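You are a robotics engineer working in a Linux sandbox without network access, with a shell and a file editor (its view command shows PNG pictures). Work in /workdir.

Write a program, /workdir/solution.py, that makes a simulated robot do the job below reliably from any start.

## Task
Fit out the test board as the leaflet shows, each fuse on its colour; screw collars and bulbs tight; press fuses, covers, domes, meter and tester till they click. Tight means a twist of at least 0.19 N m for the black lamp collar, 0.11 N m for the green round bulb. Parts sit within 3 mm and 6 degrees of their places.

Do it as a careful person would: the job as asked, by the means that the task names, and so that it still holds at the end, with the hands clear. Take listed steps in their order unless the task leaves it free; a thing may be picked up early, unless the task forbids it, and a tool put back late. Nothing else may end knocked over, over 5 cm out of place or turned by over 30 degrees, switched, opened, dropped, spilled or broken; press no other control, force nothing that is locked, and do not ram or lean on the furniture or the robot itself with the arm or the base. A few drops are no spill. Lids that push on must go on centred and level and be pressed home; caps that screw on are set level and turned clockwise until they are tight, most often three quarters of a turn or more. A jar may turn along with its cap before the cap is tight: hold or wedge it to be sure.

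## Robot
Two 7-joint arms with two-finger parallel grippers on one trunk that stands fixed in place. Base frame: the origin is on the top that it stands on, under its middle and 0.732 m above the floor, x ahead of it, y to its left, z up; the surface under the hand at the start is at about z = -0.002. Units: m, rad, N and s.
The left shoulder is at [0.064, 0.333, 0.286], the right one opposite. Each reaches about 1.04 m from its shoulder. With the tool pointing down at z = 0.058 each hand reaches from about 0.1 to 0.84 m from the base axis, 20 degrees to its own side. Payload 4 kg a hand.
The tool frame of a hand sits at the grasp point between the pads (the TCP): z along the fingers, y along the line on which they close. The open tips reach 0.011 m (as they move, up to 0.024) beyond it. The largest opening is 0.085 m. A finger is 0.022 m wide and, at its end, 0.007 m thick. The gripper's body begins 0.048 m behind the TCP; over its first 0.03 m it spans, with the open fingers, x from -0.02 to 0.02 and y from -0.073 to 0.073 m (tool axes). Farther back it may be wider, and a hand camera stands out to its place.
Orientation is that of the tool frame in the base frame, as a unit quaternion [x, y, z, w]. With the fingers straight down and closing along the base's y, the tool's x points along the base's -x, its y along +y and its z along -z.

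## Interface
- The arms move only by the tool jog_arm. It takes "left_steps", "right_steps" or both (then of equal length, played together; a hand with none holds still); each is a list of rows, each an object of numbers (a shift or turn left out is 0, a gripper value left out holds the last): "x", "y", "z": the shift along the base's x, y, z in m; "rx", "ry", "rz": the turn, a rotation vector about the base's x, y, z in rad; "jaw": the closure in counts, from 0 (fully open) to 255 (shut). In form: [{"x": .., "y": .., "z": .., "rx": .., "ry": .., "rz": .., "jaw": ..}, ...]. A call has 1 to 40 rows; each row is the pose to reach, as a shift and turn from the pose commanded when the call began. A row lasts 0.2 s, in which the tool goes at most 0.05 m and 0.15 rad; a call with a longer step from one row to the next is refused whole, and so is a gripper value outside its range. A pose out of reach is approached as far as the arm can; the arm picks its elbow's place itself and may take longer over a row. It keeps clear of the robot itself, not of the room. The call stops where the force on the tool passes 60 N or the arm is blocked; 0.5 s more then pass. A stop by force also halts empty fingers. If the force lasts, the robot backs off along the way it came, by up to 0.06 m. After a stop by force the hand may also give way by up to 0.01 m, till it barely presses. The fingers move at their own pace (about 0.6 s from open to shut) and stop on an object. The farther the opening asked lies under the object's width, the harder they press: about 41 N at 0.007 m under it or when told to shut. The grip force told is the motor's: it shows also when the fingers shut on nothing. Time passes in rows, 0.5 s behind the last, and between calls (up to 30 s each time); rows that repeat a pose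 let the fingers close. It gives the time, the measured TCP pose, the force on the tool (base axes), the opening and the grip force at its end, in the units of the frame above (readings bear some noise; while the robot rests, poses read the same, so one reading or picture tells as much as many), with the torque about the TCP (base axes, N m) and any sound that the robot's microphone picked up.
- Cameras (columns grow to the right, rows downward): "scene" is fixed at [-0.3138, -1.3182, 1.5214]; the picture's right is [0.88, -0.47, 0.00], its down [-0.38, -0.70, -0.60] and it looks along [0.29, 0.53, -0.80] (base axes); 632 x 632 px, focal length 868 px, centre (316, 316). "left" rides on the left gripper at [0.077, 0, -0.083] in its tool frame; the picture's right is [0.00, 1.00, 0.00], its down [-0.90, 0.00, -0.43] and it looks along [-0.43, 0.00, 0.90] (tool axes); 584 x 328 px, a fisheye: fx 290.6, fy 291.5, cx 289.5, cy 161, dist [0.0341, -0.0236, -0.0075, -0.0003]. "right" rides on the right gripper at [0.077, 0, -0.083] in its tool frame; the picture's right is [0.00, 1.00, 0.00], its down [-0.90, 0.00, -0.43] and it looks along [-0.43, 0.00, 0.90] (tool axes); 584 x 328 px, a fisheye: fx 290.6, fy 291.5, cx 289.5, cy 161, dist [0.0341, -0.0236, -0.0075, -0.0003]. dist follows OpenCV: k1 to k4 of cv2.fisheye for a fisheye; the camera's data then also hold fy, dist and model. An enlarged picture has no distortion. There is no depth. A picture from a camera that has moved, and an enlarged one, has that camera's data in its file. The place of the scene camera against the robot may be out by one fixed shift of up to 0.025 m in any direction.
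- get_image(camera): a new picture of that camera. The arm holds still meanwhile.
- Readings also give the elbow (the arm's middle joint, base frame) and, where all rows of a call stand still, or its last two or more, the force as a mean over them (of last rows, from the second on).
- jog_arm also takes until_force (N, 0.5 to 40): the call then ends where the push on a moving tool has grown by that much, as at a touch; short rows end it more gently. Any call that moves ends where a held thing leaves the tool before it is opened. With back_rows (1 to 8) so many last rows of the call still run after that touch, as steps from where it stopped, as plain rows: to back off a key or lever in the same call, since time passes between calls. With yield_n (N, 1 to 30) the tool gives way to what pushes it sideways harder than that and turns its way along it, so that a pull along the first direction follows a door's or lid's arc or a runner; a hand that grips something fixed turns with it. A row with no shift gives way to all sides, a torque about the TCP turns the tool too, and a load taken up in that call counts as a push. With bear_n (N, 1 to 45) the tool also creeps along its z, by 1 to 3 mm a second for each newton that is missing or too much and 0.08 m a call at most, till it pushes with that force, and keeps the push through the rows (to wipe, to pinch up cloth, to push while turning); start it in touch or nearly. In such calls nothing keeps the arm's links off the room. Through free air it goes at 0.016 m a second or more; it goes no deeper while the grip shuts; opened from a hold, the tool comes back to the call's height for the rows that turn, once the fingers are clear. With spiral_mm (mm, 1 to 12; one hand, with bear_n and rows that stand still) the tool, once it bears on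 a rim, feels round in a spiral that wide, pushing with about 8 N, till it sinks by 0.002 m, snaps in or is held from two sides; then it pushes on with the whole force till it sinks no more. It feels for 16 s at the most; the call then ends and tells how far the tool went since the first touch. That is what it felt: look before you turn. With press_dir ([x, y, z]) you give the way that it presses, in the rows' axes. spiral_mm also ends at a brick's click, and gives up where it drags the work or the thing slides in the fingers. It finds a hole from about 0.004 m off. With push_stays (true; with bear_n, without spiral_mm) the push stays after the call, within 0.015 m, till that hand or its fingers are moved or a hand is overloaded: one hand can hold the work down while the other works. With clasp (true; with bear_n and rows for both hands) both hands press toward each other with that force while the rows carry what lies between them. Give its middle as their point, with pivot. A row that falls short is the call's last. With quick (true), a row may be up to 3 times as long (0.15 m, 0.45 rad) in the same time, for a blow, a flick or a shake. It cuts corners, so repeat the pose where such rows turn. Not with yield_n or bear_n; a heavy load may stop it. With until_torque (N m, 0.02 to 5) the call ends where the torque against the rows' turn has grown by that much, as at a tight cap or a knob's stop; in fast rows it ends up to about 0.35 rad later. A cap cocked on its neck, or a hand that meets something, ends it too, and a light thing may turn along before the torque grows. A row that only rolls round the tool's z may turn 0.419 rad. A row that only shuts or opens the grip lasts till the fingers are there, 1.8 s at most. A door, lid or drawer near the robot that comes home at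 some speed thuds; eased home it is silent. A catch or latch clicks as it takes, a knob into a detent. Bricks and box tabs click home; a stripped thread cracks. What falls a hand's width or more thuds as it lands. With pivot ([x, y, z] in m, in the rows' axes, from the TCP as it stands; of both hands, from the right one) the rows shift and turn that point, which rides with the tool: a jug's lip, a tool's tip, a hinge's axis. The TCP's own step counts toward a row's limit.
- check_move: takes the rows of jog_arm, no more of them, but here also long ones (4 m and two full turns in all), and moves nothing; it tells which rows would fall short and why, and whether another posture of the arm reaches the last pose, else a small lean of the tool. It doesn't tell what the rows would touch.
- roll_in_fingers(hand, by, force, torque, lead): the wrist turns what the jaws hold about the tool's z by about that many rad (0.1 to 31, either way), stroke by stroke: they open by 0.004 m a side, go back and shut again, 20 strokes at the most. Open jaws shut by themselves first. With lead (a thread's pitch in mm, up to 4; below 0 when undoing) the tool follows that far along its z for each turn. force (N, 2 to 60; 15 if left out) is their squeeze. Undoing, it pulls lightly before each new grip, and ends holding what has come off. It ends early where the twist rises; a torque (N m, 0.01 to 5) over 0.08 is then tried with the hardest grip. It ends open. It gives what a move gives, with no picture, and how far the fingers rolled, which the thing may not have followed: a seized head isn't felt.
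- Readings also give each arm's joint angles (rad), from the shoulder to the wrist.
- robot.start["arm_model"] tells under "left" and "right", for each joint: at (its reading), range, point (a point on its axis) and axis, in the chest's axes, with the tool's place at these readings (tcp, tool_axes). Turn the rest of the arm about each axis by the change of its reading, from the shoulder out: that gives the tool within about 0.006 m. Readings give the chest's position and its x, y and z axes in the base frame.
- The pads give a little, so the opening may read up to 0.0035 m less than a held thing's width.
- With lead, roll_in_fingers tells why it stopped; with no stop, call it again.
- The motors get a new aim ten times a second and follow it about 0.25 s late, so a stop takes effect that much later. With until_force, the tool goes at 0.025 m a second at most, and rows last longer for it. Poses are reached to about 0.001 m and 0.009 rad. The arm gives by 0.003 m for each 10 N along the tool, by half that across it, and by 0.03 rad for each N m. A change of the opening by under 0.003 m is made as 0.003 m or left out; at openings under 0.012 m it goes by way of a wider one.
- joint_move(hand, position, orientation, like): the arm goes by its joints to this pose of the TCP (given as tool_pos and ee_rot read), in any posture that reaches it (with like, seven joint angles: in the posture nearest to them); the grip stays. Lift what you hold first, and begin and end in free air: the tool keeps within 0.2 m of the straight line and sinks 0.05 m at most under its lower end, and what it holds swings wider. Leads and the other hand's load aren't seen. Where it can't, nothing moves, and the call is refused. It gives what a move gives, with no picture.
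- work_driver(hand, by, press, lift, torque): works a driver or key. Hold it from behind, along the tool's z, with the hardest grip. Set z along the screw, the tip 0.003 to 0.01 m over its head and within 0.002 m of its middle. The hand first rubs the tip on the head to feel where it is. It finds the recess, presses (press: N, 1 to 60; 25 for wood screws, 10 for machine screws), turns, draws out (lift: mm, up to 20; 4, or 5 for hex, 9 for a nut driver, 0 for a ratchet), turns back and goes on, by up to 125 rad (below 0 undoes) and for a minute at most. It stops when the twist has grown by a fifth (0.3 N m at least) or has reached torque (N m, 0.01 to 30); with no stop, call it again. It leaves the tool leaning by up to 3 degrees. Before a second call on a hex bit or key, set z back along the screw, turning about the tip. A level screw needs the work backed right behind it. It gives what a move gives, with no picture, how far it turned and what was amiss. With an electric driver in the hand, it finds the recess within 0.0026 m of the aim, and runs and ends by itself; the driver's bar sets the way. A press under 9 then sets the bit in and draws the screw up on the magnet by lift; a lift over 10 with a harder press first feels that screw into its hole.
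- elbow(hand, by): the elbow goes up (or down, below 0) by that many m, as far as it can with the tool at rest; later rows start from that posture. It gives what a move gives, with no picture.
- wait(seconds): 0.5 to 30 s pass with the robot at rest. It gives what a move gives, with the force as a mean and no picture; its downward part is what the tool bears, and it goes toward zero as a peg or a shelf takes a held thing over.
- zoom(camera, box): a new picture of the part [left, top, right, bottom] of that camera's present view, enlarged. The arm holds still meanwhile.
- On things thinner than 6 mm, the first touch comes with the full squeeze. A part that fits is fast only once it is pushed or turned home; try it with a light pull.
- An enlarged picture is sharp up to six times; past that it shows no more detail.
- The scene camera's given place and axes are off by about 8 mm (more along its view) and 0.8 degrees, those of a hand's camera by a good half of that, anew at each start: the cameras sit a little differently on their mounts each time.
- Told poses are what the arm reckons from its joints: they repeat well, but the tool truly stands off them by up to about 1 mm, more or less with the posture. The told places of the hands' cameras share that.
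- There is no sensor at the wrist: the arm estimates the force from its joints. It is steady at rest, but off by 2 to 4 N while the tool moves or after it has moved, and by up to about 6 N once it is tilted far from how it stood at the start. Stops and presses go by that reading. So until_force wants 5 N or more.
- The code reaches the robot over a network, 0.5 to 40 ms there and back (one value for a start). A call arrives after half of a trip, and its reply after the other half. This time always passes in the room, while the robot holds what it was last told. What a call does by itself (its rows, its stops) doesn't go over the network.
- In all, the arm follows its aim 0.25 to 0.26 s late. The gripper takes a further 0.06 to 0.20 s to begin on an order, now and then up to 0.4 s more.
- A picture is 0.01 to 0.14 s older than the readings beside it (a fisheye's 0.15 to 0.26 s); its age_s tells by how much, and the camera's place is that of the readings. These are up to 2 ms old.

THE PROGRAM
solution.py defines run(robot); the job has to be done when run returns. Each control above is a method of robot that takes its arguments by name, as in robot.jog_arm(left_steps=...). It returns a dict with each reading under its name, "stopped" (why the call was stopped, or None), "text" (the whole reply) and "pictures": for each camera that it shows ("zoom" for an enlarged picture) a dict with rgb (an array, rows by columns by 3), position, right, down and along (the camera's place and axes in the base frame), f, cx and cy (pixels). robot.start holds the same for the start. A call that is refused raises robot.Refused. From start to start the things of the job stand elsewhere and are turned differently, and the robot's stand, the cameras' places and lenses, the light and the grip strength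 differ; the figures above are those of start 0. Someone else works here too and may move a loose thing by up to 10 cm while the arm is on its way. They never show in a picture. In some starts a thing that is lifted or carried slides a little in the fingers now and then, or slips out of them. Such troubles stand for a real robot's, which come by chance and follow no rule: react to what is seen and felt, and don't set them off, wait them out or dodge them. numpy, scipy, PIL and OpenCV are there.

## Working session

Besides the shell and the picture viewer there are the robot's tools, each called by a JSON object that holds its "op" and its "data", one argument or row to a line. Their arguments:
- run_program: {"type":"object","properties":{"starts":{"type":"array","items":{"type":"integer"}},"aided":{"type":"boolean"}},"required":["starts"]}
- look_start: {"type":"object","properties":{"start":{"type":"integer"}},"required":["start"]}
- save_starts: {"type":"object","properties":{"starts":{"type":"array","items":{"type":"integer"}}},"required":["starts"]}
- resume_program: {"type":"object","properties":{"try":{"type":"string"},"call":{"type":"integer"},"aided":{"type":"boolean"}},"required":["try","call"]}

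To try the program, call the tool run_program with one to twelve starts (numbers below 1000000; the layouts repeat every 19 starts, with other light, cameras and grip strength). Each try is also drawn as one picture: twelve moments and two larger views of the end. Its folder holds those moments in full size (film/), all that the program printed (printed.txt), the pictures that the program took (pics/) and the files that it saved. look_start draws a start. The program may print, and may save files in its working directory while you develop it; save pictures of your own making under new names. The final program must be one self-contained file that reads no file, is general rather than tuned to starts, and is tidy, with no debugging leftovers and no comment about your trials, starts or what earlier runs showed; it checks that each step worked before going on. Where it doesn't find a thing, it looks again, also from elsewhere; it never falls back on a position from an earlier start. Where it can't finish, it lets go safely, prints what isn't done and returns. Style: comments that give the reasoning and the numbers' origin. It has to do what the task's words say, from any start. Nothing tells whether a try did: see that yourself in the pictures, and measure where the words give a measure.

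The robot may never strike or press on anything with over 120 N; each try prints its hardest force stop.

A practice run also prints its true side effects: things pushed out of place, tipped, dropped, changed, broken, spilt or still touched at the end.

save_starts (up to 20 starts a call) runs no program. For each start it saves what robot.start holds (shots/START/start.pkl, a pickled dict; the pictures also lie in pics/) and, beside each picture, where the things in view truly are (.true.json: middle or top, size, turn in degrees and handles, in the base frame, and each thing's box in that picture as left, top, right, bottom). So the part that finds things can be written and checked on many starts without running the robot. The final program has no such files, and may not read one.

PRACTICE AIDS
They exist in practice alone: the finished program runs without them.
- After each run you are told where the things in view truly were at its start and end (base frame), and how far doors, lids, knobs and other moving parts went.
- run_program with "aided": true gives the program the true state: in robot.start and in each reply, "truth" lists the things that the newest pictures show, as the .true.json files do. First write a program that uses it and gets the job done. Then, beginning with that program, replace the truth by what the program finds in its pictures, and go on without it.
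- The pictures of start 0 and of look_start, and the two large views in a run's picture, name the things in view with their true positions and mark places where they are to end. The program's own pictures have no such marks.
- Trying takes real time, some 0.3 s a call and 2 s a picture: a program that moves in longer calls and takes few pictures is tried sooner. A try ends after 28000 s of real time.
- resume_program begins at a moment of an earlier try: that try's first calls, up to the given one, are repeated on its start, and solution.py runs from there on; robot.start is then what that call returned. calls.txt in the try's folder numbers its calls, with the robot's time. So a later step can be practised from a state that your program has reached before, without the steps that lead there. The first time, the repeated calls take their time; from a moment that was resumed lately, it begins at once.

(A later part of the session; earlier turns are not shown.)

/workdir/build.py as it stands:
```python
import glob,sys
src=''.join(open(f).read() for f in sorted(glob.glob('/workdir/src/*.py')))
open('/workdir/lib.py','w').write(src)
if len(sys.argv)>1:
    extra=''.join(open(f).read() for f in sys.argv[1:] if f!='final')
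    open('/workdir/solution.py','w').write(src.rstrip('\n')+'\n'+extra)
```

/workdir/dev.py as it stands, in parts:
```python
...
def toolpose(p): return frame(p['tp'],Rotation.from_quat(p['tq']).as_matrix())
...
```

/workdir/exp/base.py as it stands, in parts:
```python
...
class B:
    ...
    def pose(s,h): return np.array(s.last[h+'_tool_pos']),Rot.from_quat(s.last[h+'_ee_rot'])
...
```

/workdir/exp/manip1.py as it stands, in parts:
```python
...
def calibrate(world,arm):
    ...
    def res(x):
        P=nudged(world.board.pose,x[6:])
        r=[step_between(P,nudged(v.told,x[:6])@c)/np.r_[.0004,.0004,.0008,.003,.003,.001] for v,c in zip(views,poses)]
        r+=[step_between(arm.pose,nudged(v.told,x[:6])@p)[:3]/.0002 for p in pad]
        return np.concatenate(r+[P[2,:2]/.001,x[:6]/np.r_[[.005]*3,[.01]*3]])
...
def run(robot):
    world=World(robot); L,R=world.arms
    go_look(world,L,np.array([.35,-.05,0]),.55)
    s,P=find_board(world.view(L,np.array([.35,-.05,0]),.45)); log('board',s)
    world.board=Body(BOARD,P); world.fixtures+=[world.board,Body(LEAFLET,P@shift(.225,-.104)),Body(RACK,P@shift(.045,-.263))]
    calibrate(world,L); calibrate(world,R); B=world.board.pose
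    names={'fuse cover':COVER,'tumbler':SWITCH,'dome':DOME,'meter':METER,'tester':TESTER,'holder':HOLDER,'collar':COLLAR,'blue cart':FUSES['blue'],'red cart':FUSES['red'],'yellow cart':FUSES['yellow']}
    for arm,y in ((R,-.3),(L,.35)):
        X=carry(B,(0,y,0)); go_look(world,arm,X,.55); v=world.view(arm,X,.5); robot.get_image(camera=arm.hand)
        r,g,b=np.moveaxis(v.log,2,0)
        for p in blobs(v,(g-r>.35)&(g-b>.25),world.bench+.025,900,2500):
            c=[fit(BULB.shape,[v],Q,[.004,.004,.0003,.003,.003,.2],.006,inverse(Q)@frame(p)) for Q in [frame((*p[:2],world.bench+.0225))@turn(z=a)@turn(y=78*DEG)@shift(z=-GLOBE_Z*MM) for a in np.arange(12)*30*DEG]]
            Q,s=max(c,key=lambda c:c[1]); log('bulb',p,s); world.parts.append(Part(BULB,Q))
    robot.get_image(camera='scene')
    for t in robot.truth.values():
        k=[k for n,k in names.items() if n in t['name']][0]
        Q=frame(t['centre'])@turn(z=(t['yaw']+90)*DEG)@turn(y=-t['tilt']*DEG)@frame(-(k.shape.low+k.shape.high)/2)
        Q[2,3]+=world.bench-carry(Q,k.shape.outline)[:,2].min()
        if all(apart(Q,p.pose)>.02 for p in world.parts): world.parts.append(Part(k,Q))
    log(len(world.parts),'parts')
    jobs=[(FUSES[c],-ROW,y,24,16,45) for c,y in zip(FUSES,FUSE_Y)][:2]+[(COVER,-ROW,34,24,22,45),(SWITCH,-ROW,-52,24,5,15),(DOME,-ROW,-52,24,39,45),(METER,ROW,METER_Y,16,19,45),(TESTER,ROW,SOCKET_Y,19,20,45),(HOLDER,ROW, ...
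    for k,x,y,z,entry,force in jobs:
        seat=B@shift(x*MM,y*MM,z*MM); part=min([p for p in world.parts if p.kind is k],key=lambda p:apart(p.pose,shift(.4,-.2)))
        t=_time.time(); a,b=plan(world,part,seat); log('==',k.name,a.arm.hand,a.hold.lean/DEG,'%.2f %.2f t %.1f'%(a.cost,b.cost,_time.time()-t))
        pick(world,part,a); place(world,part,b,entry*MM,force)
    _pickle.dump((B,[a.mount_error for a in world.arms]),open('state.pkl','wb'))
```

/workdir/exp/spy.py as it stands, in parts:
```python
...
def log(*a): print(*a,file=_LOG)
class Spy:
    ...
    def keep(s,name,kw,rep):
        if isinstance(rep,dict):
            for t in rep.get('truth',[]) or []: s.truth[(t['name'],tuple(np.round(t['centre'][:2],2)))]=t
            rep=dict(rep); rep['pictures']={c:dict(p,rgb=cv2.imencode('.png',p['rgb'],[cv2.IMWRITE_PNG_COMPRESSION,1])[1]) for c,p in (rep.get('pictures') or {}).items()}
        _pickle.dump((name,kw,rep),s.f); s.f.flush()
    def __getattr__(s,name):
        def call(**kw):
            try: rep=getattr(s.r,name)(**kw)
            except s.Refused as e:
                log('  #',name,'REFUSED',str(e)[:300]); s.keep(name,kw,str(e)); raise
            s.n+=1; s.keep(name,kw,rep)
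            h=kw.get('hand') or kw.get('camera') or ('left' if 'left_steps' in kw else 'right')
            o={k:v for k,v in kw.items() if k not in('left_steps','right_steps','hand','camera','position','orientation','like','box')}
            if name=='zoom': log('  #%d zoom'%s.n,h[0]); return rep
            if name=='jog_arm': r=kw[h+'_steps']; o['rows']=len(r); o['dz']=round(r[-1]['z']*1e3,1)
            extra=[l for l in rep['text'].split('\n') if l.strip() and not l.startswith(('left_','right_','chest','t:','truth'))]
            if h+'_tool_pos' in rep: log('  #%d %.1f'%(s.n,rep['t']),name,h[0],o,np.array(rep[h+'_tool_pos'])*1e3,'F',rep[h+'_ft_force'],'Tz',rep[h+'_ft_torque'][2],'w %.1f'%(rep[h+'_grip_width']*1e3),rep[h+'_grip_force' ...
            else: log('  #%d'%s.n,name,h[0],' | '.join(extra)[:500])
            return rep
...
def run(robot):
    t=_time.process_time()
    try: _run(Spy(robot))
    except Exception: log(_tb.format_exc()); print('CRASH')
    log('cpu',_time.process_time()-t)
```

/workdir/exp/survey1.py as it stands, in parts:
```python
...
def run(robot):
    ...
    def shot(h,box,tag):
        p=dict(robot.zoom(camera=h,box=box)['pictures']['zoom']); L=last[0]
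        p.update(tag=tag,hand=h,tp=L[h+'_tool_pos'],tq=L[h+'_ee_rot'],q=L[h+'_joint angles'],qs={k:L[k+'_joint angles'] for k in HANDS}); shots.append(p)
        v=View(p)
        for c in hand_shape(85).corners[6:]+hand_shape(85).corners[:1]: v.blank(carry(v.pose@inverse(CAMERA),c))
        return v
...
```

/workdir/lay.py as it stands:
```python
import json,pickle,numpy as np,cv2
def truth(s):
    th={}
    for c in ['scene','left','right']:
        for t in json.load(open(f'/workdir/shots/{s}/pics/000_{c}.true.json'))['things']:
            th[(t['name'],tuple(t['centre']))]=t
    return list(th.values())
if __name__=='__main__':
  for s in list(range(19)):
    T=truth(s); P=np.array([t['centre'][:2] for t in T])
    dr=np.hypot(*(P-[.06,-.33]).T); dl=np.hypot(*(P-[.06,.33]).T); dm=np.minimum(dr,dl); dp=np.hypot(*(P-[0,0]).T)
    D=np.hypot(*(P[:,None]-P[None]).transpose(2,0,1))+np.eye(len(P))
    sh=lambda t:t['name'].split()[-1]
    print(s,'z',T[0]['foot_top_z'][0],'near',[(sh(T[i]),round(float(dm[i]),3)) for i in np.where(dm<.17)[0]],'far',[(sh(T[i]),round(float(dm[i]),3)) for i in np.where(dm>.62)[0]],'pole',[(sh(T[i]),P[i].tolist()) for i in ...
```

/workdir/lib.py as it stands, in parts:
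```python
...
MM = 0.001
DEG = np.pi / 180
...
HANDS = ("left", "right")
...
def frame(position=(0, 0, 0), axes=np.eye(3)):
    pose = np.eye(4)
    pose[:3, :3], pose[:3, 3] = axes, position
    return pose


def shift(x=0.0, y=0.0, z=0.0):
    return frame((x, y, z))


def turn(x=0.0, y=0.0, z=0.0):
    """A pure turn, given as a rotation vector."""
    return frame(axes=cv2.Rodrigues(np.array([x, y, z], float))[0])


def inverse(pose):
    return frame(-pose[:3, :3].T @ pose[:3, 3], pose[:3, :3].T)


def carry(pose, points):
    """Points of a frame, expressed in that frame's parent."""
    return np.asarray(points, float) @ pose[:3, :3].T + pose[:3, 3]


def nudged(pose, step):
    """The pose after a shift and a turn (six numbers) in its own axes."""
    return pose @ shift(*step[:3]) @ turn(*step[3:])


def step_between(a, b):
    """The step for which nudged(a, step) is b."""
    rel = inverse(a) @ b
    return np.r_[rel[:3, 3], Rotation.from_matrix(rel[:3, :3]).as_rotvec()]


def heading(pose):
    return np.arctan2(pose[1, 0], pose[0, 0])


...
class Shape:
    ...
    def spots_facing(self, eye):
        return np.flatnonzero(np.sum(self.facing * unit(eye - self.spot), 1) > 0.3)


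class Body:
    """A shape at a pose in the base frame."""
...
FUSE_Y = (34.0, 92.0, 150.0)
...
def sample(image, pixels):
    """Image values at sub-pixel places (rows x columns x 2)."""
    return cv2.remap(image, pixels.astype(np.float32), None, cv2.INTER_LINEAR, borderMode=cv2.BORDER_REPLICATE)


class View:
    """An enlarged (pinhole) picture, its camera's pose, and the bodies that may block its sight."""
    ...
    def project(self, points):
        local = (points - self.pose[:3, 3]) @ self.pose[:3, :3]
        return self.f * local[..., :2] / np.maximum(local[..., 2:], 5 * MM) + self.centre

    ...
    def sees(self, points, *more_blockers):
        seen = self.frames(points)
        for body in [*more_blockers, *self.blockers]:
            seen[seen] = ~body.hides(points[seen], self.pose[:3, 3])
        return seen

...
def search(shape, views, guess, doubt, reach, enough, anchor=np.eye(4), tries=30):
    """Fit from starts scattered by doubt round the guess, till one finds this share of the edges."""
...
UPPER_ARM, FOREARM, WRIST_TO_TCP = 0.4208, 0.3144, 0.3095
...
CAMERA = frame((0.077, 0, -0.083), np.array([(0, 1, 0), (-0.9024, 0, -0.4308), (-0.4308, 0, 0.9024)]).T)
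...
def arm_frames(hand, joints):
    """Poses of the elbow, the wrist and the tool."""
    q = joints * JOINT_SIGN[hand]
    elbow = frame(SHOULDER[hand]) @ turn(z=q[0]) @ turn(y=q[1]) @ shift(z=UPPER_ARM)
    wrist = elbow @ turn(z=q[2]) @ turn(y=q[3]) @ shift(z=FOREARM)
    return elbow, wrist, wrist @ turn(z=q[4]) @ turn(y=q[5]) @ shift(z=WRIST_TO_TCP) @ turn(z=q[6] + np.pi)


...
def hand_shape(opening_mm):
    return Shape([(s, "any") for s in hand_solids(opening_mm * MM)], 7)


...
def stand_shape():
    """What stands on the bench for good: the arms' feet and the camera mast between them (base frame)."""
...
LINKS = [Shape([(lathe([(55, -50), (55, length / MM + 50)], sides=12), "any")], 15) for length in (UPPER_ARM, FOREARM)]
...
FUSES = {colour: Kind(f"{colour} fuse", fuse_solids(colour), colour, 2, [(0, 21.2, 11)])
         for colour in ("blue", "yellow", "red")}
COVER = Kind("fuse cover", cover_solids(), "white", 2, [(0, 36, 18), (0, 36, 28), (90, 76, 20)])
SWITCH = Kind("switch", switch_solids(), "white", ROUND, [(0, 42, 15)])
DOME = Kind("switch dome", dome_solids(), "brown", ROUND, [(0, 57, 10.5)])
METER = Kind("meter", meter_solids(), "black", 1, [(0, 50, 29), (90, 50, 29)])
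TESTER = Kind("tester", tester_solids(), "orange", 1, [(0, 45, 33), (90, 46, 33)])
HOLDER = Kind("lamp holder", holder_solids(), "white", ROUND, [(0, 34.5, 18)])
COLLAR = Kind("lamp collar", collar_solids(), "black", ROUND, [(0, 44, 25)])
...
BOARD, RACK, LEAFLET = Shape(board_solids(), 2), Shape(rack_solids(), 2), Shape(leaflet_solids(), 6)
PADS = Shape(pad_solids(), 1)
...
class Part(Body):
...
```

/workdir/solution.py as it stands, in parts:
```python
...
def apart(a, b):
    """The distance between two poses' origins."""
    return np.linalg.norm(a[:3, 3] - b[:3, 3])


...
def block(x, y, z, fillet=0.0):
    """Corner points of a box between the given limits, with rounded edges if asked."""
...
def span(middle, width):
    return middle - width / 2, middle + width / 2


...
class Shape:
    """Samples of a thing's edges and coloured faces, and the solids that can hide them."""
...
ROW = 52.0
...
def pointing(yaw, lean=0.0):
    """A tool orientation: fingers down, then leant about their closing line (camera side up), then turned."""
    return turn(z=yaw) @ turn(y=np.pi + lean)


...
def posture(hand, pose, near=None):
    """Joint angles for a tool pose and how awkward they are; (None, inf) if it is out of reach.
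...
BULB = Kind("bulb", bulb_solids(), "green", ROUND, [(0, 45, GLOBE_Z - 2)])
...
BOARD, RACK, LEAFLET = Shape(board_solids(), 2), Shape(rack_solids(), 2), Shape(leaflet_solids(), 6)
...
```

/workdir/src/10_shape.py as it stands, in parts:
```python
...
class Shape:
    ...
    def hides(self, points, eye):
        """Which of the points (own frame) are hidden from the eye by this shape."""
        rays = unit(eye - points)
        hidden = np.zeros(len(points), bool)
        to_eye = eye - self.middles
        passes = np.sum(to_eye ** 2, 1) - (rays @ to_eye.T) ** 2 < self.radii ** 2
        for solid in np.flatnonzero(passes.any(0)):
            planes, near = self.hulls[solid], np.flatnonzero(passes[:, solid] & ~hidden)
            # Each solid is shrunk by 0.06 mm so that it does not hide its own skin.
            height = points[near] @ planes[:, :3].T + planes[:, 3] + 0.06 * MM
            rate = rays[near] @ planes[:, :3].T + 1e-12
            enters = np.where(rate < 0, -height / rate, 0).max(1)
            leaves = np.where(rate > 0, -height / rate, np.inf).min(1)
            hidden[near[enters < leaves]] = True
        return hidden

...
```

```bash
cd /workdir && cat > data.py <<'E'
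"""offline data: calibrated survey views with true parts"""
from dev import *
from lay import truth
import re
NAMES={'fuse cover':COVER,'tumbler':SWITCH,'dome':DOME,'meter':METER,'tester':TESTER,'holder':HOLDER,'collar':COLLAR,'blue cart':FUSES['blue'],'red cart':FUSES['red'],'yellow cart':FUSES['yellow']}
def true_part(t,bench):
    k=[k for n,k in NAMES.items() if n in t['name']][0]
    Q=frame(t['centre'])@turn(z=(t['yaw']+90)*DEG)@turn(y=-t['tilt']*DEG)@frame(-(k.shape.low+k.shape.high)/2)
    Q[2,3]+=bench-carry(Q,k.shape.outline)[:,2].min(); return Part(k,Q)
def links(h,q):
    e,w,t=arm_frames(h,np.array(q)); return [Body(LINKS[0],e@shift(z=-UPPER_ARM)),Body(LINKS[1],w@shift(z=-FOREARM))]
STAND=Body(stand_shape(),np.eye(4))
def mkview(p,m=np.eye(4)):
    o='left' if p['hand']=='right' else 'right'
    v=View(p,m,[Body(hand_shape(85),toolpose(p)),STAND,Body(hand_shape(85),arm_frames(o,np.array(p['qs'][o]))[2])]+links('left',p['qs']['left'])+links('right',p['qs']['right'])); v.p=p; return v
STARTS=[96,97,99,100,101,102,104,105,106]
def load(s):
    cal=pickle.load(open('/workdir/exp/cal7.pkl','rb'))[s]
    return cal['board'],[mkview(p,cal[p['hand']]) for p in pickle.load(open(f'/workdir/runs/007_start{s}/shots.pkl','rb'))],[true_part(t,cal['board'][2,3]) for t in truth(s%19)]
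if __name__=='__main__':
  out={}
  for s in STARTS:
    d=f'runs/007_start{s}'; S=pickle.load(open(d+'/shots.pkl','rb'))
    l=open(d+'/log.txt').readline(); n=[float(x) for x in re.findall(r'-?\d+\.?\d*',l)][2:]
    P0=shift(*n[:3])@turn(z=n[3]*DEG); out[s]={}
    for h in HANDS:
        V=[mkview(p) for p in S if p['hand']==h and p['tag']=='board']
        F=[search(BOARD,[v],P0,[.01]*3+[.02]*3,.008,.7) for v in V]; C=[inverse(v.told)@f[0] for v,f in zip(V,F)]; pad=[]; v=V[-1]; T=toolpose(v.p)
        def res(x):
            P=nudged(P0,x[6:12])
            r=[step_between(P,nudged(u.told,x[:6])@c)/np.r_[.0004,.0004,.0008,.003,.003,.001] for u,c in zip(V,C)]
            r+=[step_between(T,nudged(v.told,x[:6])@p)[:3]/.0002 for p in pad]
            return np.concatenate(r+[P[2,:2]/.001,x[:6]/np.r_[[.005]*3,[.01]*3]])
        x0=least_squares(res,np.zeros(12),x_scale=.001).x
        v.pose=nudged(v.told,x0[:6]); v.blockers=[]; Tp,sp=search(PADS,[v],T,[.003]*6,.003,.75,CAMERA); pad.append(inverse(v.pose)@Tp)
        x=least_squares(res,x0,x_scale=.001).x; P=nudged(P0,x[6:])
        print(s,h[0],[round(f[1],2) for f in F],'pad %.2f'%sp,'mount',x[:6]*1e3,'d',(x0-x)[:3]*1e3,'board',P[:3,3]*1e3,'%.2f'%(heading(P)/DEG),'res %.1f'%abs(res(x)).max())
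        out[s][h]=nudged(np.eye(4),x[:6]); out[s]['board']=frame(P[:3,3])@turn(z=heading(P))
  pickle.dump(out,open('exp/cal7.pkl','wb'))
E
time python3 data.py; cat > exp/col.py <<'E'
import sys; sys.path.insert(0,'/workdir')
from data import *
D={}
def feat(rgb):
    l=np.log(rgb.astype(np.float32)+8); return np.stack([l[...,0]-l[...,1],l[...,2]-l[...,1],l[...,1]*.5+l[...,0]*.25+l[...,2]*.25],-1)
for s in STARTS:
    B,V,P=load(s); board=Body(BOARD,B); W={}
    def cols(v,b,lab):
        i=b.shape.spots_facing(carry(inverse(b.pose),v.pose[:3,3])); i=i[b.shape.colours[i]==lab]; X=carry(b.pose,b.shape.spot[i]); X=X[v.sees(X,b)]
        return feat(sample(v.rgb,v.project(X)[None]))[0] if len(X)>30 else None
    for v in V:
        if v.p['tag']=='board': W.setdefault(v.p['hand'],[]).append(np.median(cols(v,board,'white'),0))
    W={h:np.mean(w,0) for h,w in W.items()}; print(s,W)
    for v in V:
        med=np.median(feat(v.rgb[:350:4,::4]).reshape(-1,3),0); ref=W[v.p['hand']]
        D.setdefault('bench',[]).append(med-ref)
        for c,y in zip(FUSES,FUSE_Y):
            X=carry(B,[(-.052,y*MM,.024)])
            if v.sees(X)[0]: D.setdefault('patch '+c,[]).append(feat(sample(v.rgb,v.project(X)[None]))[0,0]-ref)
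        for p in P+[board]:
            for lab in set(p.shape.colours)-{'any'}:
                c=cols(v,p,lab)
                if c is not None: D.setdefault((p.kind.name.split()[-1] if p is not board else 'board')+' '+lab,[]).append(np.median(c,0)-ref)
for k in sorted(D): print('%-16s'%k,len(D[k]),*[np.percentile(np.array(D[k])[:,j],[2,50,98]) for j in range(3)])
E
python3 exp/col.py
```

```text
96 l [0.0, 0.0, 0.0] pad 0.59 mount [-0.66 -0.73 -0.35 -1.65  1.36 -1.68] d [0.66 0.73 0.35] board [365.9   70.02   7.3 ] -10.19 res 0.8
96 r [0.0, 0.0, 0.0] pad 0.86 mount [  9.12   1.33  -2.81   0.78 -19.01  25.76] d [-9.12 -1.33  2.81] board [365.25  70.2    9.97] -12.00 res 5.5
97 l [0.0, 0.0, 0.0] pad 0.65 mount [  8.29   6.4   -2.77  10.87 -17.43  23.62] d [-8.29 -6.4   2.77] board [351.47 -60.64  -5.64] -3.16 res 6.2
97 r [0.0, 0.0, 0.0] pad 0.78 mount [  9.12   4.87   0.85   9.99 -19.14  25.02] d [-9.12 -4.87 -0.85] board [350.8  -60.24  -9.39] -3.26 res 6.8
99 l [0.0, 0.0, 0.0] pad 0.91 mount [ 0.44  0.74 -0.36  1.26 -0.9   1.16] d [-0.44 -0.74  0.36] board [ 337.03 -139.98  -10.58] 13.92 res 0.4
99 r [0.0, 0.0, 0.0] pad 0.47 mount [ 11.98   0.95  -0.05   1.26 -26.4   40.13] d [-11.98  -0.95   0.05] board [ 336.41 -139.06  -10.72] 11.34 res 6.7
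100 l [0.0, 0.0, 0.0] pad 0.89 mount [  6.54  -1.32   2.52  -1.25 -13.57  17.16] d [-6.54  1.32 -2.52] board [344.54  58.2   -5.59] -14.24 res 3.8
100 r [0.0, 0.0, 0.0] pad 0.84 mount [  5.    -1.64   1.33  -2.53 -10.38  13.16] d [-5.    1.64 -1.33] board [343.73  58.29  -4.44] -13.98 res 3.3
101 l [0.0, 0.0, 0.0] pad 0.91 mount [  4.9    1.24   2.53   3.89 -10.18  12.66] d [-4.9  -1.24 -2.53] board [ 369.53 -208.16   -4.41] 8.15 res 4.1
101 r [0.0, 0.0, 0.0] pad 0.83 mount [ 14.16  -3.14   2.2   -5.37 -30.61  46.03] d [-14.16   3.14  -2.2 ] board [ 368.54 -206.79   -4.32] 5.94 res 7.3
102 l [0.0, 0.0, 0.0] pad 0.82 mount [ -3.89   7.05  -3.67  11.73   8.14 -10.86] d [ 3.89 -7.05  3.67] board [ 327.69 -102.1    -7.72] 5.92 res 4.4
102 r [0.0, 0.0, 0.0] pad 0.59 mount [ -3.23   0.55  -3.34  -1.34   7.   -10.75] d [ 3.23 -0.55  3.34] board [ 327.97 -102.4    -8.52] 5.91 res 2.3
104 l [0.0, 0.0, 0.0] pad 0.56 mount [ 1.65  5.88  4.32 14.15 -3.5   4.79] d [-1.65 -5.88 -4.32] board [341.63 -74.68   3.22] -3.61 res 5.5
104 r [0.0, 0.0, 0.0] pad 0.86 mount [ 2.74  1.81  0.01  3.56 -5.97  9.02] d [-2.74 -1.81 -0.01] board [340.91 -73.75   7.14] -3.90 res 2.1
105 l [0.0] pad 0.94 mount [ 4.27  4.71  0.17 -0.18  0.13 -0.28] d [-4.27 -4.71 -0.17] board [ 232.71 -459.37  -11.95] -8.69 res 0.9
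105 r [0.0, 0.0, 0.0] pad 0.76 mount [-2.11 -1.63 -1.49 -4.57  4.66 -7.13] d [2.11 1.63 1.49] board [ 237.74 -463.07   -9.52] -8.22 res 2.1
106 l [0.0, 0.0, 0.0] pad 0.89 mount [ 3.59 -1.65 -0.63 -3.63 -7.4   9.41] d [-3.59  1.65  0.63] board [ 349.14 -129.69   -2.5 ] -0.43 res 2.6
106 r [0.0, 0.0, 0.0] pad 0.85 mount [ 1.06  0.25  1.15  1.31 -2.29  3.34] d [-1.06 -0.25 -1.15] board [ 349.05 -129.85   -4.16] -0.02 res 1.0
real	0m12.603s
user	0m12.902s
sys	0m0.104s
Traceback (most recent call last):
  File "/workdir/exp/col.py", line 12, in <module>
    if v.p['tag']=='board': W.setdefault(v.p['hand'],[]).append(np.median(cols(v,board,'white'),0))
                                                                ~~~~~~~~~^^^^^^^^^^^^^^^^^^^^^^^^^
numpy.exceptions.AxisError: axis 0 is out of bounds for array of dimension 0
```

```bash
cd /workdir && cat > sub.py <<'E'
def sub(f,a,b):
    f='/workdir/'+f; s=open(f).read(); assert s.count(a)==1,(f,a,s.count(a)); open(f,'w').write(s.replace(a,b))
def between(f,a,b,new):
    f='/workdir/'+f; s=open(f).read(); i=s.index(a); j=s.index(b,i+1) if b else len(s); open(f,'w').write(s[:i]+new+s[j:])
E
python3 - <<'E'
from sub import *
sub('src/10_shape.py','''            hidden[near[enters < leaves]] = True
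''','''            # What lies within 30 mm of the eye is the camera's own housing.
            hidden[near] = (enters < leaves) & (enters < np.linalg.norm(eye - points[near], axis=1) - 30 * MM)
''')
E
python3 data.py && python3 exp/col.py
```

```text
96 l [0.82, 0.79, 0.82] pad 0.85 mount [-0.52 -2.87  5.87  6.64  4.    6.14] d [0.16 0.51 0.46] board [370.14  67.74   0.9 ] -10.63 res 1.2
96 r [0.9, 0.87, 0.86] pad 0.87 mount [ 6.85  1.34 -3.12  3.03  3.53  3.51] d [ 0.2  -1.66  2.57] board [371.61  67.59   0.38] -10.47 res 1.5
97 l [0.88, 0.81, 0.84] pad 0.89 mount [ 7.67  7.16 -7.13 -7.24 -6.4   9.58] d [ 0.08 -1.01  3.55] board [338.1  -63.2   -0.06] -2.17 res 1.8
97 r [0.91, 0.88, 0.87] pad 0.84 mount [ 7.72  3.86  2.22 -2.44 -0.82  6.05] d [-0.59 -1.51  1.88] board [337.12 -62.28  -1.43] -1.97 res 1.5
99 l [0.87, 0.83, 0.85] pad 0.91 mount [-0.25  1.18 -0.25  4.71  6.05  1.75] d [ 0.03 -0.1   0.17] board [ 337.38 -146.08   -6.73] 14.02 res 1.0
99 r [0.85, 0.79, 0.82] pad 0.84 mount [  4.52  -1.55 -16.5   -6.51  -1.85 -12.48] d [-1.71 -1.79  3.96] board [ 336.33 -143.9    -6.77] 14.20 res 3.3
100 l [0.85, 0.81, 0.85] pad 0.89 mount [ 5.3  -1.35  2.75 -1.59 -2.17 -1.58] d [-0.34  0.48 -0.13] board [344.46  53.73  -6.02] -13.02 res 1.4
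100 r [0.9, 0.88, 0.85] pad 0.84 mount [ 3.46 -0.86  1.24  6.98  3.31 -2.96] d [-0.05 -1.21  0.8 ] board [344.57  53.37  -5.63] -12.81 res 1.5
101 l [0.83, 0.79, 0.82] pad 0.92 mount [ 3.93  0.46  3.58 -7.38 -0.95 -3.49] d [0.07 0.34 0.29] board [ 365.01 -211.17   -4.35] 9.23 res 1.0
101 r [0.87, 0.82, 0.84] pad 0.87 mount [10.35 -2.99  2.47  2.35 -0.59 -1.84] d [-0.02 -0.06  0.85] board [ 365.01 -209.99   -4.43] 9.37 res 2.1
102 l [0.89, 0.81, 0.81] pad 0.82 mount [-2.48  5.73 -3.01 -4.93 -3.46  7.02] d [-0.27 -0.38  0.91] board [318.19 -95.74  -8.53] 4.75 res 1.1
102 r [0.88, 0.82, 0.81] pad 0.83 mount [ -3.22   1.46  -8.88 -10.56   3.59  -6.28] d [-0.24 -1.62  1.98] board [318.83 -95.85  -8.1 ] 4.40 res 1.8
104 l [0.88, 0.81, 0.84] pad 0.90 mount [ 1.38  5.88  5.38  2.94 -7.63  5.22] d [-0.37 -0.68  1.08] board [333.17 -69.86  -0.41] -3.73 res 2.0
104 r [0.87, 0.83, 0.81] pad 0.86 mount [ 1.23  1.13  0.39 -4.9   3.22 -7.92] d [-1.22 -0.48  0.28] board [333.75 -70.86  -0.01] -3.67 res 1.4
105 l [0.82] pad 0.94 mount [ 4.54  4.69  0.16 -0.23 -2.18  0.09] d [-4.54 -4.69 -0.16] board [ 241.56 -463.05   -5.49] -8.45 res 0.9
105 r [0.86, 0.8, 0.86] pad 0.88 mount [-2.63 -1.81 -6.19  0.5   6.09 -5.46] d [-2.07 -1.67  3.77] board [ 241.5  -462.79   -5.05] -8.31 res 1.7
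106 l [0.9, 0.82, 0.82] pad 0.89 mount [ 2.75 -1.47 -1.01  0.16 -1.81 -4.07] d [-0.66 -0.14  0.73] board [ 351.82 -132.86   -3.35] 0.37 res 1.0
106 r [0.88, 0.79, 0.83] pad 0.86 mount [  2.44  -0.46   1.5   -6.07 -14.65   3.35] d [-0.84 -1.24  1.82] board [ 352.9  -132.18   -2.88] -0.16 res 2.2
96 {'left': array([ 0.01, -0.13,  5.27], dtype=float32), 'right': array([ 0.04, -0.12,  5.22], dtype=float32)}
97 {'left': array([ 0.04, -0.02,  5.3 ], dtype=float32), 'right': array([-0.03,  0.02,  5.24], dtype=float32)}
99 {'left': array([ 0.08, -0.11,  5.31], dtype=float32), 'right': array([ 0.08, -0.08,  5.33], dtype=float32)}
100 {'left': array([ 0.01, -0.08,  5.21], dtype=float32), 'right': array([ 0.02, -0.07,  5.35], dtype=float32)}
101 {'left': array([ 0.01, -0.08,  5.15], dtype=float32), 'right': array([ 0.05, -0.09,  5.18], dtype=float32)}
102 {'left': array([ 0.02, -0.11,  5.2 ], dtype=float32), 'right': array([-0.02, -0.09,  5.22], dtype=float32)}
104 {'left': array([ 0.03, -0.13,  5.25], dtype=float32), 'right': array([-0.03, -0.09,  5.21], dtype=float32)}
105 {'left': array([ 0.05, -0.07,  5.47], dtype=float32), 'right': array([ 0.06, -0.08,  5.26], dtype=float32)}
106 {'left': array([-0.05, -0.09,  5.26], dtype=float32), 'right': array([-0.03, -0.1 ,  5.24], dtype=float32)}
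bench            88 [0.01 0.06 0.14] [-0.28 -0.19 -0.06] [-0.49 -0.32 -0.07]
board black      76 [0.   0.07 0.14] [-0.13 -0.02  0.07] [-2.15 -1.6  -1.19]
board white      79 [-0.    0.    0.02] [-0.01  0.    0.01] [-0.15  0.    0.11]
board wood       87 [0.14 0.17 0.21] [-0.3  -0.27 -0.22] [-0.69 -0.52 -0.41]
collar black     78 [-0.12  0.02  0.06] [-0.15  0.01  0.08] [-1.86 -1.61 -0.41]
cover white      117 [-0.04  0.01  0.13] [-0.27 -0.02  0.01] [-0.69 -0.03  0.22]
dome brown       53 [0.01 0.21 0.29] [-0.26 -0.1  -0.02] [-1.76 -1.24 -0.01]
fuse blue        38 [-0.61 -0.42  0.03] [-0.26  0.58  0.69] [-1.15 -0.73 -0.35]
fuse red         25 [0.03 0.93 1.2 ] [-0.26 -0.05  0.2 ] [-1.21 -0.95 -0.39]
fuse steel       101 [-0.01  0.03  0.08] [-0.27 -0.03  0.05] [-0.72 -0.44 -0.26]
fuse yellow      32 [0.03 0.15 0.22] [-1.36 -0.98 -0.25] [-0.56 -0.36 -0.17]
holder white     48 [-0.02  0.03  0.47] [-0.68 -0.07 -0.  ] [-0.67 -0.31  0.1 ]
meter black      52 [-0.15  0.03  0.08] [-0.33 -0.03  0.06] [-2.02 -1.32 -0.35]
meter white      44 [-0.05 -0.02  0.02] [-0.28  0.02  0.06] [-0.44  0.18  0.28]
patch blue       67 [-0.66 -0.4  -0.27] [0.5  0.59 0.72] [-0.81 -0.58 -0.4 ]
patch red        70 [0.69 0.97 1.27] [-0.31 -0.05  0.27] [-1.05 -0.83 -0.53]
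patch yellow     69 [0.1  0.13 0.2 ] [-1.52 -1.01 -0.73] [-0.48 -0.27 -0.1 ]
switch brass     43 [0.03 0.15 0.22] [-0.66 -0.4  -0.28] [-0.81 -0.63 -0.4 ]
switch white     73 [-0.    0.01  0.07] [-0.29 -0.01  0.  ] [-0.71 -0.06  0.1 ]
tester orange    34 [-0.25  0.52  0.64] [-0.95 -0.69  0.01] [-1.04 -0.48 -0.25]
```

```bash
cd /workdir && python3 build.py exp/manip1.py exp/spy.py
```

```text
(no output)
```

{"op": "run_program", "data": {
  "starts": [4],
  "aided": true
}}

```text
start 4: the program ran to its end; ended at 37 s after 9 calls; force stops 0; side effects: none; picture: runs/009_start4/film.png
truly, at the start (base frame, m): porcelain tumbler switch middle [0.544, 0.317, 0.014], turned -158.0 degrees; porcelain lamp holder middle [0.542, -0.497, 0.009], turned 91.0 degrees; porcelain tumbler switch middle [0.471, 0.079, 0.014], turned -83.0 degrees; porcelain lamp holder middle [0.44, -0.49, 0.009], turned -54.0 degrees; red cartridge fuse middle [0.39, 0.36, 0.005], turned 146.0 degrees; yellow cartridge fuse middle [0.465, 0.148, 0.005], turned 107.0 degrees; blue cartridge fuse middle [0.208, 0.212, 0.005], turned -14.0 degrees; porcelain fuse cover middle [0.235, 0.107, 0.01], turned -136.0 degrees; porcelain fuse cover middle [0.307, 0.198, 0.01], turned 73.0 degrees; porcelain fuse cover middle [0.015, 0.153, 0.01], turned 132.0 degrees; brown switch dome middle [0.455, 0.236, 0.007], turned -97.0 degrees; brown switch dome middle [0.43, -0.633, 0.007], turned -149.0 degrees; square volt meter middle [0.537, -0.286, 0.01], turned 147.0 degrees; orange socket tester middle [0.16, -0.405, 0.016], turned -61.0 degrees; black lamp collar middle [0.485, -0.182, 0.009], turned -39.0 degrees; black lamp collar middle [0.528, -0.644, 0.009], turned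 -61.0 degrees
truly, at the end (base frame, m): porcelain tumbler switch middle [0.544, 0.317, 0.014], turned -158.0 degrees; porcelain lamp holder middle [0.542, -0.497, 0.009], turned 91.0 degrees; porcelain tumbler switch middle [0.471, 0.079, 0.014], turned -83.0 degrees; porcelain lamp holder middle [0.44, -0.49, 0.009], turned -54.0 degrees; red cartridge fuse middle [0.39, 0.36, 0.005], turned 146.0 degrees; yellow cartridge fuse middle [0.465, 0.148, 0.005], turned 107.0 degrees; blue cartridge fuse middle [0.208, 0.212, 0.005], turned -14.0 degrees; porcelain fuse cover middle [0.235, 0.107, 0.01], turned -136.0 degrees; porcelain fuse cover middle [0.307, 0.198, 0.01], turned 73.0 degrees; porcelain fuse cover middle [0.015, 0.153, 0.01], turned 132.0 degrees; brown switch dome middle [0.455, 0.236, 0.007], turned -97.0 degrees; brown switch dome middle [0.43, -0.633, 0.007], turned -149.0 degrees; square volt meter middle [0.537, -0.286, 0.01], turned 147.0 degrees; orange socket tester middle [0.16, -0.405, 0.016], turned -61.0 degrees; black lamp collar middle [0.485, -0.182, 0.009], turned -39.0 degrees; black lamp collar middle [0.528, -0.644, 0.009], turned -61.0 degrees
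CRASH
```

```bash
cd /workdir && cat runs/009_start4/log.txt | cut -c1-200 | tail -22
```

```text
        fun_wrapped,
    ...<6 lines>...
        workers=workers
    )
    self._update_fun()
    ~~~~~~~~~~~~~~~~^^
    self.f = self.fun_wrapped(xp_copy(self.x))
             ~~~~~~~~~~~~~~~~^^^^^^^^^^^^^^^^^
    return np.atleast_1d(self.fun(x))
                         ~~~~~~~~^^^
    return self.f(x, *self.args, **self.kwargs)
           ~~~~~~^^^^^^^^^^^^^^^^^^^^^^^^^^^^^^
  File "solution.py", line 900, in res
    r+=[step_between(arm.pose,nudged(v.told,x[:6])@p)[:3]/.0002 for p in pad]
                                     ^
UnboundLocalError: cannot access local variable 'v' where it is not associated with a value

cpu 0.9182538889999999
```

```bash
cd /workdir && python3 - <<'E'
from sub import *
sub('exp/manip1.py',"nudged(v.told,x[:6])@c)/np.r_[.0004,.0004,.0008,.003,.003,.001] for v,c in","nudged(u.told,x[:6])@c)/np.r_[.0004,.0004,.0008,.003,.003,.001] for u,c in")
E
cat > fake.py <<'E'
"""A crude offline stand-in for the robot (kinematics + flat-shaded pictures), to shake out logic errors."""
from data import *
RGB=dict(wood=(150,115,80),white=(205,205,195),black=(30,30,30),steel=(130,130,130),blue=(45,80,160),yellow=(190,160,40),red=(170,45,45),brass=(130,110,60),brown=(62,45,40),orange=(200,105,40),green=(45,140,70),any=(90,80,60))
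_F={}
def faces(shape):
    if id(shape) not in _F:
        out=[]
        for k,c in enumerate(shape.corners):
            h=ConvexHull(c); d=np.abs(shape.spot@shape.hulls[k][:,:3].T+shape.hulls[k][:,3]); on=(shape.spot@shape.hulls[k][:,:3].T+shape.hulls[k][:,3]).max(1); L=list(shape.colours[np.abs(on)<1e-5])
            out.append((c[h.simplices],h.equations[:,:3],np.array(RGB[max(set(L),key=L.count) if L else 'any'])*(.5 if np.ptp(c[:,2])<.0008 and 'white' not in L and 'red' not in L else 1)))
        _F[id(shape)]=(shape,out)
    return _F[id(shape)][1]
def render(cam,f,c,bodies):
    im=np.empty((1168,1168,3),np.uint8); im[:]=(150,142,112); eye=cam[:3,3]
    for b in bodies:
        F=faces(b.shape)
        for tri,n,col in sorted(F,key=lambda s:carry(b.pose,s[0].reshape(-1,3))[:,2].max()):
            T=carry(b.pose,tri); N=n@b.pose[:3,:3].T; L=(T-eye)@cam[:3,:3]
            P=(f*L[...,:2]/np.maximum(L[...,2:],.005)+c)*2-.5
            ok=(np.sum(N*(eye-T[:,0]),1)>0)&(L[...,2].min(1)>.03)&(P.max(1).min(1)>0)&(P.min(1).max(1)<1168)
            for p,m in zip(P[ok],N[ok]): cv2.fillConvexPoly(im,np.clip(p*16,-1e7,1e7).astype(np.int32),(col*(.72+.28*m[2]+.08*m[0])).tolist(),shift=4)
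    return cv2.resize(im,(584,584),interpolation=cv2.INTER_AREA)
class Fake:
    class Refused(Exception): pass
    def __init__(s,B,parts):
        s.B=B; s.parts=parts; s.t=0; s.fix=[Body(BOARD,B)]+[Body(Shape([(block(span(-ROW,28),span(y,20),(23,24.1)),c)]),B) for c,y in zip(FUSES,FUSE_Y)]+[Body(RACK,B@shift(.045,-.263)),Body(LEAFLET,B@shift(.232,-.104))]
        s.T={'left':frame((.376,0,.35))@pointing(0),'right':frame((.06,-.675,.357))@pointing(0)}; s.q={h:posture(h,s.T[h])[0] for h in HANDS}; s.w={h:.085 for h in HANDS}; s.held={}
        s.start=s.reply(); s.start['pictures']={h:dict(rgb=np.zeros((328,584,3),np.uint8),f=290.6,cx=289.5,cy=161) for h in HANDS}
    def reply(s,text='',stopped=None):
        r=dict(t=s.t,text=text,stopped=stopped,pictures={})
        for h in HANDS:
            r.update({h+'_tool_pos':s.T[h][:3,3].round(4).tolist(),h+'_ee_rot':Rotation.from_matrix(s.T[h][:3,:3]).as_quat().round(4).tolist(),h+'_joint angles':s.q[h].round(3).tolist(),h+'_ft_force':[0,0,0],h+'_ft_torque':[0,0,0],h+'_grip_width':s.w[h],h+'_grip_force':0})
        return r
    def put(s,h,T,q=None):
        q=posture(h,T,s.q[h])[0] if q is None else q
        if q is None: return
        s.T[h],s.q[h]=T,q
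        if h in s.held: s.held[h][0].pose=T@s.held[h][1]
    def joint_move(s,hand,position,orientation,like):
        s.t+=1+2*np.abs(s.q[hand]-like).max(); s.put(hand,frame(position,Rotation.from_quat(orientation).as_matrix()),np.array(like)); return s.reply()
    def jaw(s,h,w):
        if w<s.w[h] and h not in s.held:
            for p in s.parts:
                X=carry(inverse(s.T[h])@p.pose,p.shape.spot); X=X[(abs(X[:,0])<.011)&(abs(X[:,1])<s.w[h]/2)&(X[:,2]<.021)&(X[:,2]>-.015)]
                if len(X) and np.ptp(X[:,1])>w: s.held[h]=(p,inverse(s.T[h])@p.pose); s.w[h]=np.ptp(X[:,1])-.001; return
        if h in s.held and w>s.w[h]+.001: del s.held[h]
        if h not in s.held: s.w[h]=w
    def jog_arm(s,left_steps=None,right_steps=None,**o):
        h='left' if left_steps else 'right'; R=left_steps or right_steps; r=R[-1]; assert len(R)<=40
        A=np.diff([[0]*6]+[[r.get(k,0) for k in('x','y','z','rx','ry','rz')] for r in R],axis=0)
        assert np.linalg.norm(A[:,:3],axis=1).max()<=.05 and np.linalg.norm(A[:,3:],axis=1).max()<=.15
        T=turn(r['rx'],r['ry'],r['rz'])@s.T[h]; T[:3,3]=s.T[h][:3,3]+[r['x'],r['y'],r['z']]; s.put(h,T); s.t+=.5+.2*len(R)
        if 'jaw' in r: s.jaw(h,.085*(1-r['jaw']/255))
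        return s.reply('click' if o.get('bear_n',0)>20 else '')
    def roll_in_fingers(s,hand,**o): s.jaw(hand,s.w[hand]+.008); return s.reply('tight')
    def get_image(s,camera): return dict(text='',pictures={})
    def zoom(s,camera,box):
        u=(np.array([(box[i],box[j]) for i in(0,2) for j in(1,3)])-(289.5,161))/290.6; th=np.linalg.norm(u,axis=1,keepdims=True)+1e-9; u*=np.tan(th)/th
        f=584/np.ptp(u,axis=0).max(); c=292-f*(u.max(0)+u.min(0))/2; cam=s.T[camera]@CAMERA
        bodies=s.fix+sorted(s.parts,key=lambda p:carry(p.pose,p.shape.outline)[:,2].min()+1e-3*p.shape.high[0]/.01)+[STAND,Body(hand_shape(round(s.w[camera]/MM)),s.T[camera])]+([Body(PADS,s.T[camera])] if s.w[camera]>.084 else [])
        return dict(text='',pictures=dict(zoom=dict(rgb=render(cam,f,c,bodies),position=cam[:3,3],right=cam[:3,0],down=cam[:3,1],along=cam[:3,2],f=f,cx=c[0],cy=c[1])))
E
python3 build.py exp/manip1.py exp/spy.py; mkdir -p /tmp/w; cd /tmp/w && time python3 - <<'E'
import sys; sys.path.insert(0,'/workdir')
from fake import *
B,V,P=load(99); P.append(Part(BULB,frame((.19,-.28,B[2,3]+.0225))@turn(z=3.3)@turn(y=78*DEG)@shift(z=-.0525)))
r=Fake(B,P); r.start['truth']=truth(4)
import solution; solution.run(r)
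E
grep -v '#' /tmp/w/log.txt | cut -c1-150 | grep -v "off\|err\|after\|board\|pickfit" | tail -40
```

```text
CRASH
cal 0.7961020469665527
cal 0.8124358057975769
cal 0.8114490509033203
pads 0.4785340428352356 [-0.02  0.83  1.31  2.47  0.12  0.22 -0.05 -0.29 -1.28 -0.7  -3.29 -0.27] 0.7698959073849931
cal 0.8178620338439941
cal 0.8181604146957397
cal 0.8073867559432983
pads 0.46113505959510803 [-0.19  0.78  1.2   1.85  0.43 -2.93  0.19  0.13  0.21  0.11 -0.34  3.06] 1.2184133927817253
bulb [ 0.19 -0.28  0.02] 0.76175457239151
bulb [ 0.19 -0.27  0.02] 0.9479645490646362
18 parts
== blue fuse right 0.0 0.42 0.84 t 0.0
== yellow fuse right 0.0 0.59 0.87 t 0.0
== fuse cover right 0.0 0.11 0.06 t 0.0
== switch right 0.0 0.06 0.66 t 0.2
== switch dome right 0.0 0.01 0.45 t 0.1
== meter right -9.0 1.51 0.75 t 0.2
== tester left -27.0 1.60 1.85 t 0.3
== lamp holder right 0.0 0.05 0.15 t 0.1
== lamp collar right 0.0 0.24 0.17 t 0.1
Traceback (most recent call last):
  File "/workdir/solution.py", line 1011, in run
    try: _run(Spy(robot))
         ~~~~^^^^^^^^^^^^
  File "/workdir/solution.py", line 976, in run
    t=_time.time(); a,b=plan(world,part,seat); log('==',k.name,a.arm.hand,a.hold.lean/DEG,'%.2f %.2f t %.1f'%(a.cost,b.cost,_time.time()-t))
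                    ^^^
TypeError: cannot unpack non-iterable NoneType object

cpu 11.431644209
real	0m12.014s
user	0m12.856s
sys	0m0.185s
```

```bash
cd /workdir && python3 - <<'E'
from sub import *
sub('exp/manip1.py',"log('bulb',p,s); world.parts.append(Part(BULB,Q))","log('bulb',p,s); world.parts+=[Part(BULB,Q)]*all(apart(Q,o.pose)>.04 for o in world.parts)")
E
python3 build.py exp/manip1.py exp/spy.py; cat > exp/fake1.py <<'E'
import sys; sys.path.insert(0,'/workdir')
from fake import *
B,V,P=load(99); P.append(Part(BULB,frame((.19,-.28,B[2,3]+.0225))@turn(z=3.3)@turn(y=78*DEG)@shift(z=-.0525)))
r=Fake(B,P); r.start['truth']=truth(4)
import solution; solution.run(r)
E
cd /tmp/w; python3 /workdir/exp/fake1.py; grep -v '#' /tmp/w/log.txt | cut -c1-150 | tail -12
```

```text
CRASH
   off [-0.04 -0.03 -0.97]
after 0.81 [-0.15 -0.06 -0.79 -1.36  0.21  0.19]
Traceback (most recent call last):
  File "/workdir/solution.py", line 1011, in run
    try: _run(Spy(robot))
         ~~~~^^^^^^^^^^^^
  File "/workdir/solution.py", line 976, in run
    t=_time.time(); a,b=plan(world,part,seat); log('==',k.name,a.arm.hand,a.hold.lean/DEG,'%.2f %.2f t %.1f'%(a.cost,b.cost,_time.time()-t))
                    ^^^
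TypeError: cannot unpack non-iterable NoneType object

cpu 11.363746724
```

{"op": "run_program", "data": {
  "starts": [4],
  "aided": true
}}

```text
start 4: the program ran to its end; ended at 56 s after 15 calls; force stops 0; side effects: none; picture: runs/010_start4/film.png
truly, at the start (base frame, m): porcelain tumbler switch middle [0.544, 0.317, 0.014], turned -158.0 degrees; porcelain lamp holder middle [0.542, -0.497, 0.009], turned 91.0 degrees; porcelain tumbler switch middle [0.471, 0.079, 0.014], turned -83.0 degrees; porcelain lamp holder middle [0.44, -0.49, 0.009], turned -54.0 degrees; red cartridge fuse middle [0.39, 0.36, 0.005], turned 146.0 degrees; yellow cartridge fuse middle [0.465, 0.148, 0.005], turned 107.0 degrees; blue cartridge fuse middle [0.208, 0.212, 0.005], turned -14.0 degrees; porcelain fuse cover middle [0.235, 0.107, 0.01], turned -136.0 degrees; porcelain fuse cover middle [0.307, 0.198, 0.01], turned 73.0 degrees; porcelain fuse cover middle [0.015, 0.153, 0.01], turned 132.0 degrees; brown switch dome middle [0.455, 0.236, 0.007], turned -97.0 degrees; brown switch dome middle [0.43, -0.633, 0.007], turned -149.0 degrees; square volt meter middle [0.537, -0.286, 0.01], turned 147.0 degrees; orange socket tester middle [0.16, -0.405, 0.016], turned -61.0 degrees; black lamp collar middle [0.485, -0.182, 0.009], turned -39.0 degrees; black lamp collar middle [0.528, -0.644, 0.009], turned -61.0 degrees
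truly, at the end (base frame, m): porcelain tumbler switch middle [0.544, 0.317, 0.014], turned -158.0 degrees; porcelain lamp holder middle [0.542, -0.497, 0.009], turned 91.0 degrees; porcelain tumbler switch middle [0.471, 0.079, 0.014], turned -83.0 degrees; porcelain lamp holder middle [0.44, -0.49, 0.009], turned -54.0 degrees; red cartridge fuse middle [0.39, 0.36, 0.005], turned 146.0 degrees; yellow cartridge fuse middle [0.465, 0.148, 0.005], turned 107.0 degrees; blue cartridge fuse middle [0.208, 0.212, 0.005], turned -14.0 degrees; porcelain fuse cover middle [0.235, 0.107, 0.01], turned -136.0 degrees; porcelain fuse cover middle [0.307, 0.198, 0.01], turned 73.0 degrees; porcelain fuse cover middle [0.015, 0.153, 0.01], turned 132.0 degrees; brown switch dome middle [0.455, 0.236, 0.007], turned -97.0 degrees; brown switch dome middle [0.43, -0.633, 0.007], turned -149.0 degrees; square volt meter middle [0.537, -0.286, 0.01], turned 147.0 degrees; orange socket tester middle [0.16, -0.405, 0.016], turned -61.0 degrees; black lamp collar middle [0.485, -0.182, 0.009], turned -39.0 degrees; black lamp collar middle [0.528, -0.644, 0.009], turned -61.0 degrees
CRASH
```

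```bash
cd /workdir && cat runs/010_start4/log.txt | cut -c1-300 | tail -28
```

```text
board [ 336.34 -145.18   -5.87] 14.085743986027344
  #10 47.3 joint_move l {} [ 60.1 699.7 405.9] F [-0.9, -0.6, 1.0] Tz -0.06 w 85.2 0.0 
  #11 54.2 joint_move r {} [ 107.3 -161.9  336.8] F [-0.7, -1.9, -1.0] Tz 0.25 w 85.2 0.0 
  #12 zoom r
cal 0.8782998323440552
  # joint_move REFUSED it found no way there; nothing moved
  #13 56.4 joint_move r {} [ 126.6 -163.9  391.7] F [-1.5, 0.6, -1.0] Tz -0.16 w 85.2 0.0 
  # joint_move REFUSED it found no way there; nothing moved
Traceback (most recent call last):
  File "solution.py", line 1011, in run
    try: _run(Spy(robot))
         ~~~~^^^^^^^^^^^^
  File "solution.py", line 958, in run
    calibrate(world,L); calibrate(world,R); B=world.board.pose
                        ~~~~~~~~~^^^^^^^^^
  File "solution.py", line 892, in calibrate
    go_look(world,arm,world.board.middle,d,lean,sw)
    ~~~~~~~^^^^^^^^^^^^^^^^^^^^^^^^^^^^^^^^^^^^^^^^
  File "solution.py", line 873, in go_look
    return travel(world, arm, joints, pose)
  File "solution.py", line 855, in travel
    swing_to(world, arm, joints, pose)
    ~~~~~~~~^^^^^^^^^^^^^^^^^^^^^^^^^^
  File "solution.py", line 842, in swing_to
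    raise Setback("no clear way there")
<run_path>.Setback: no clear way there

cpu 1.4610799120000002
```

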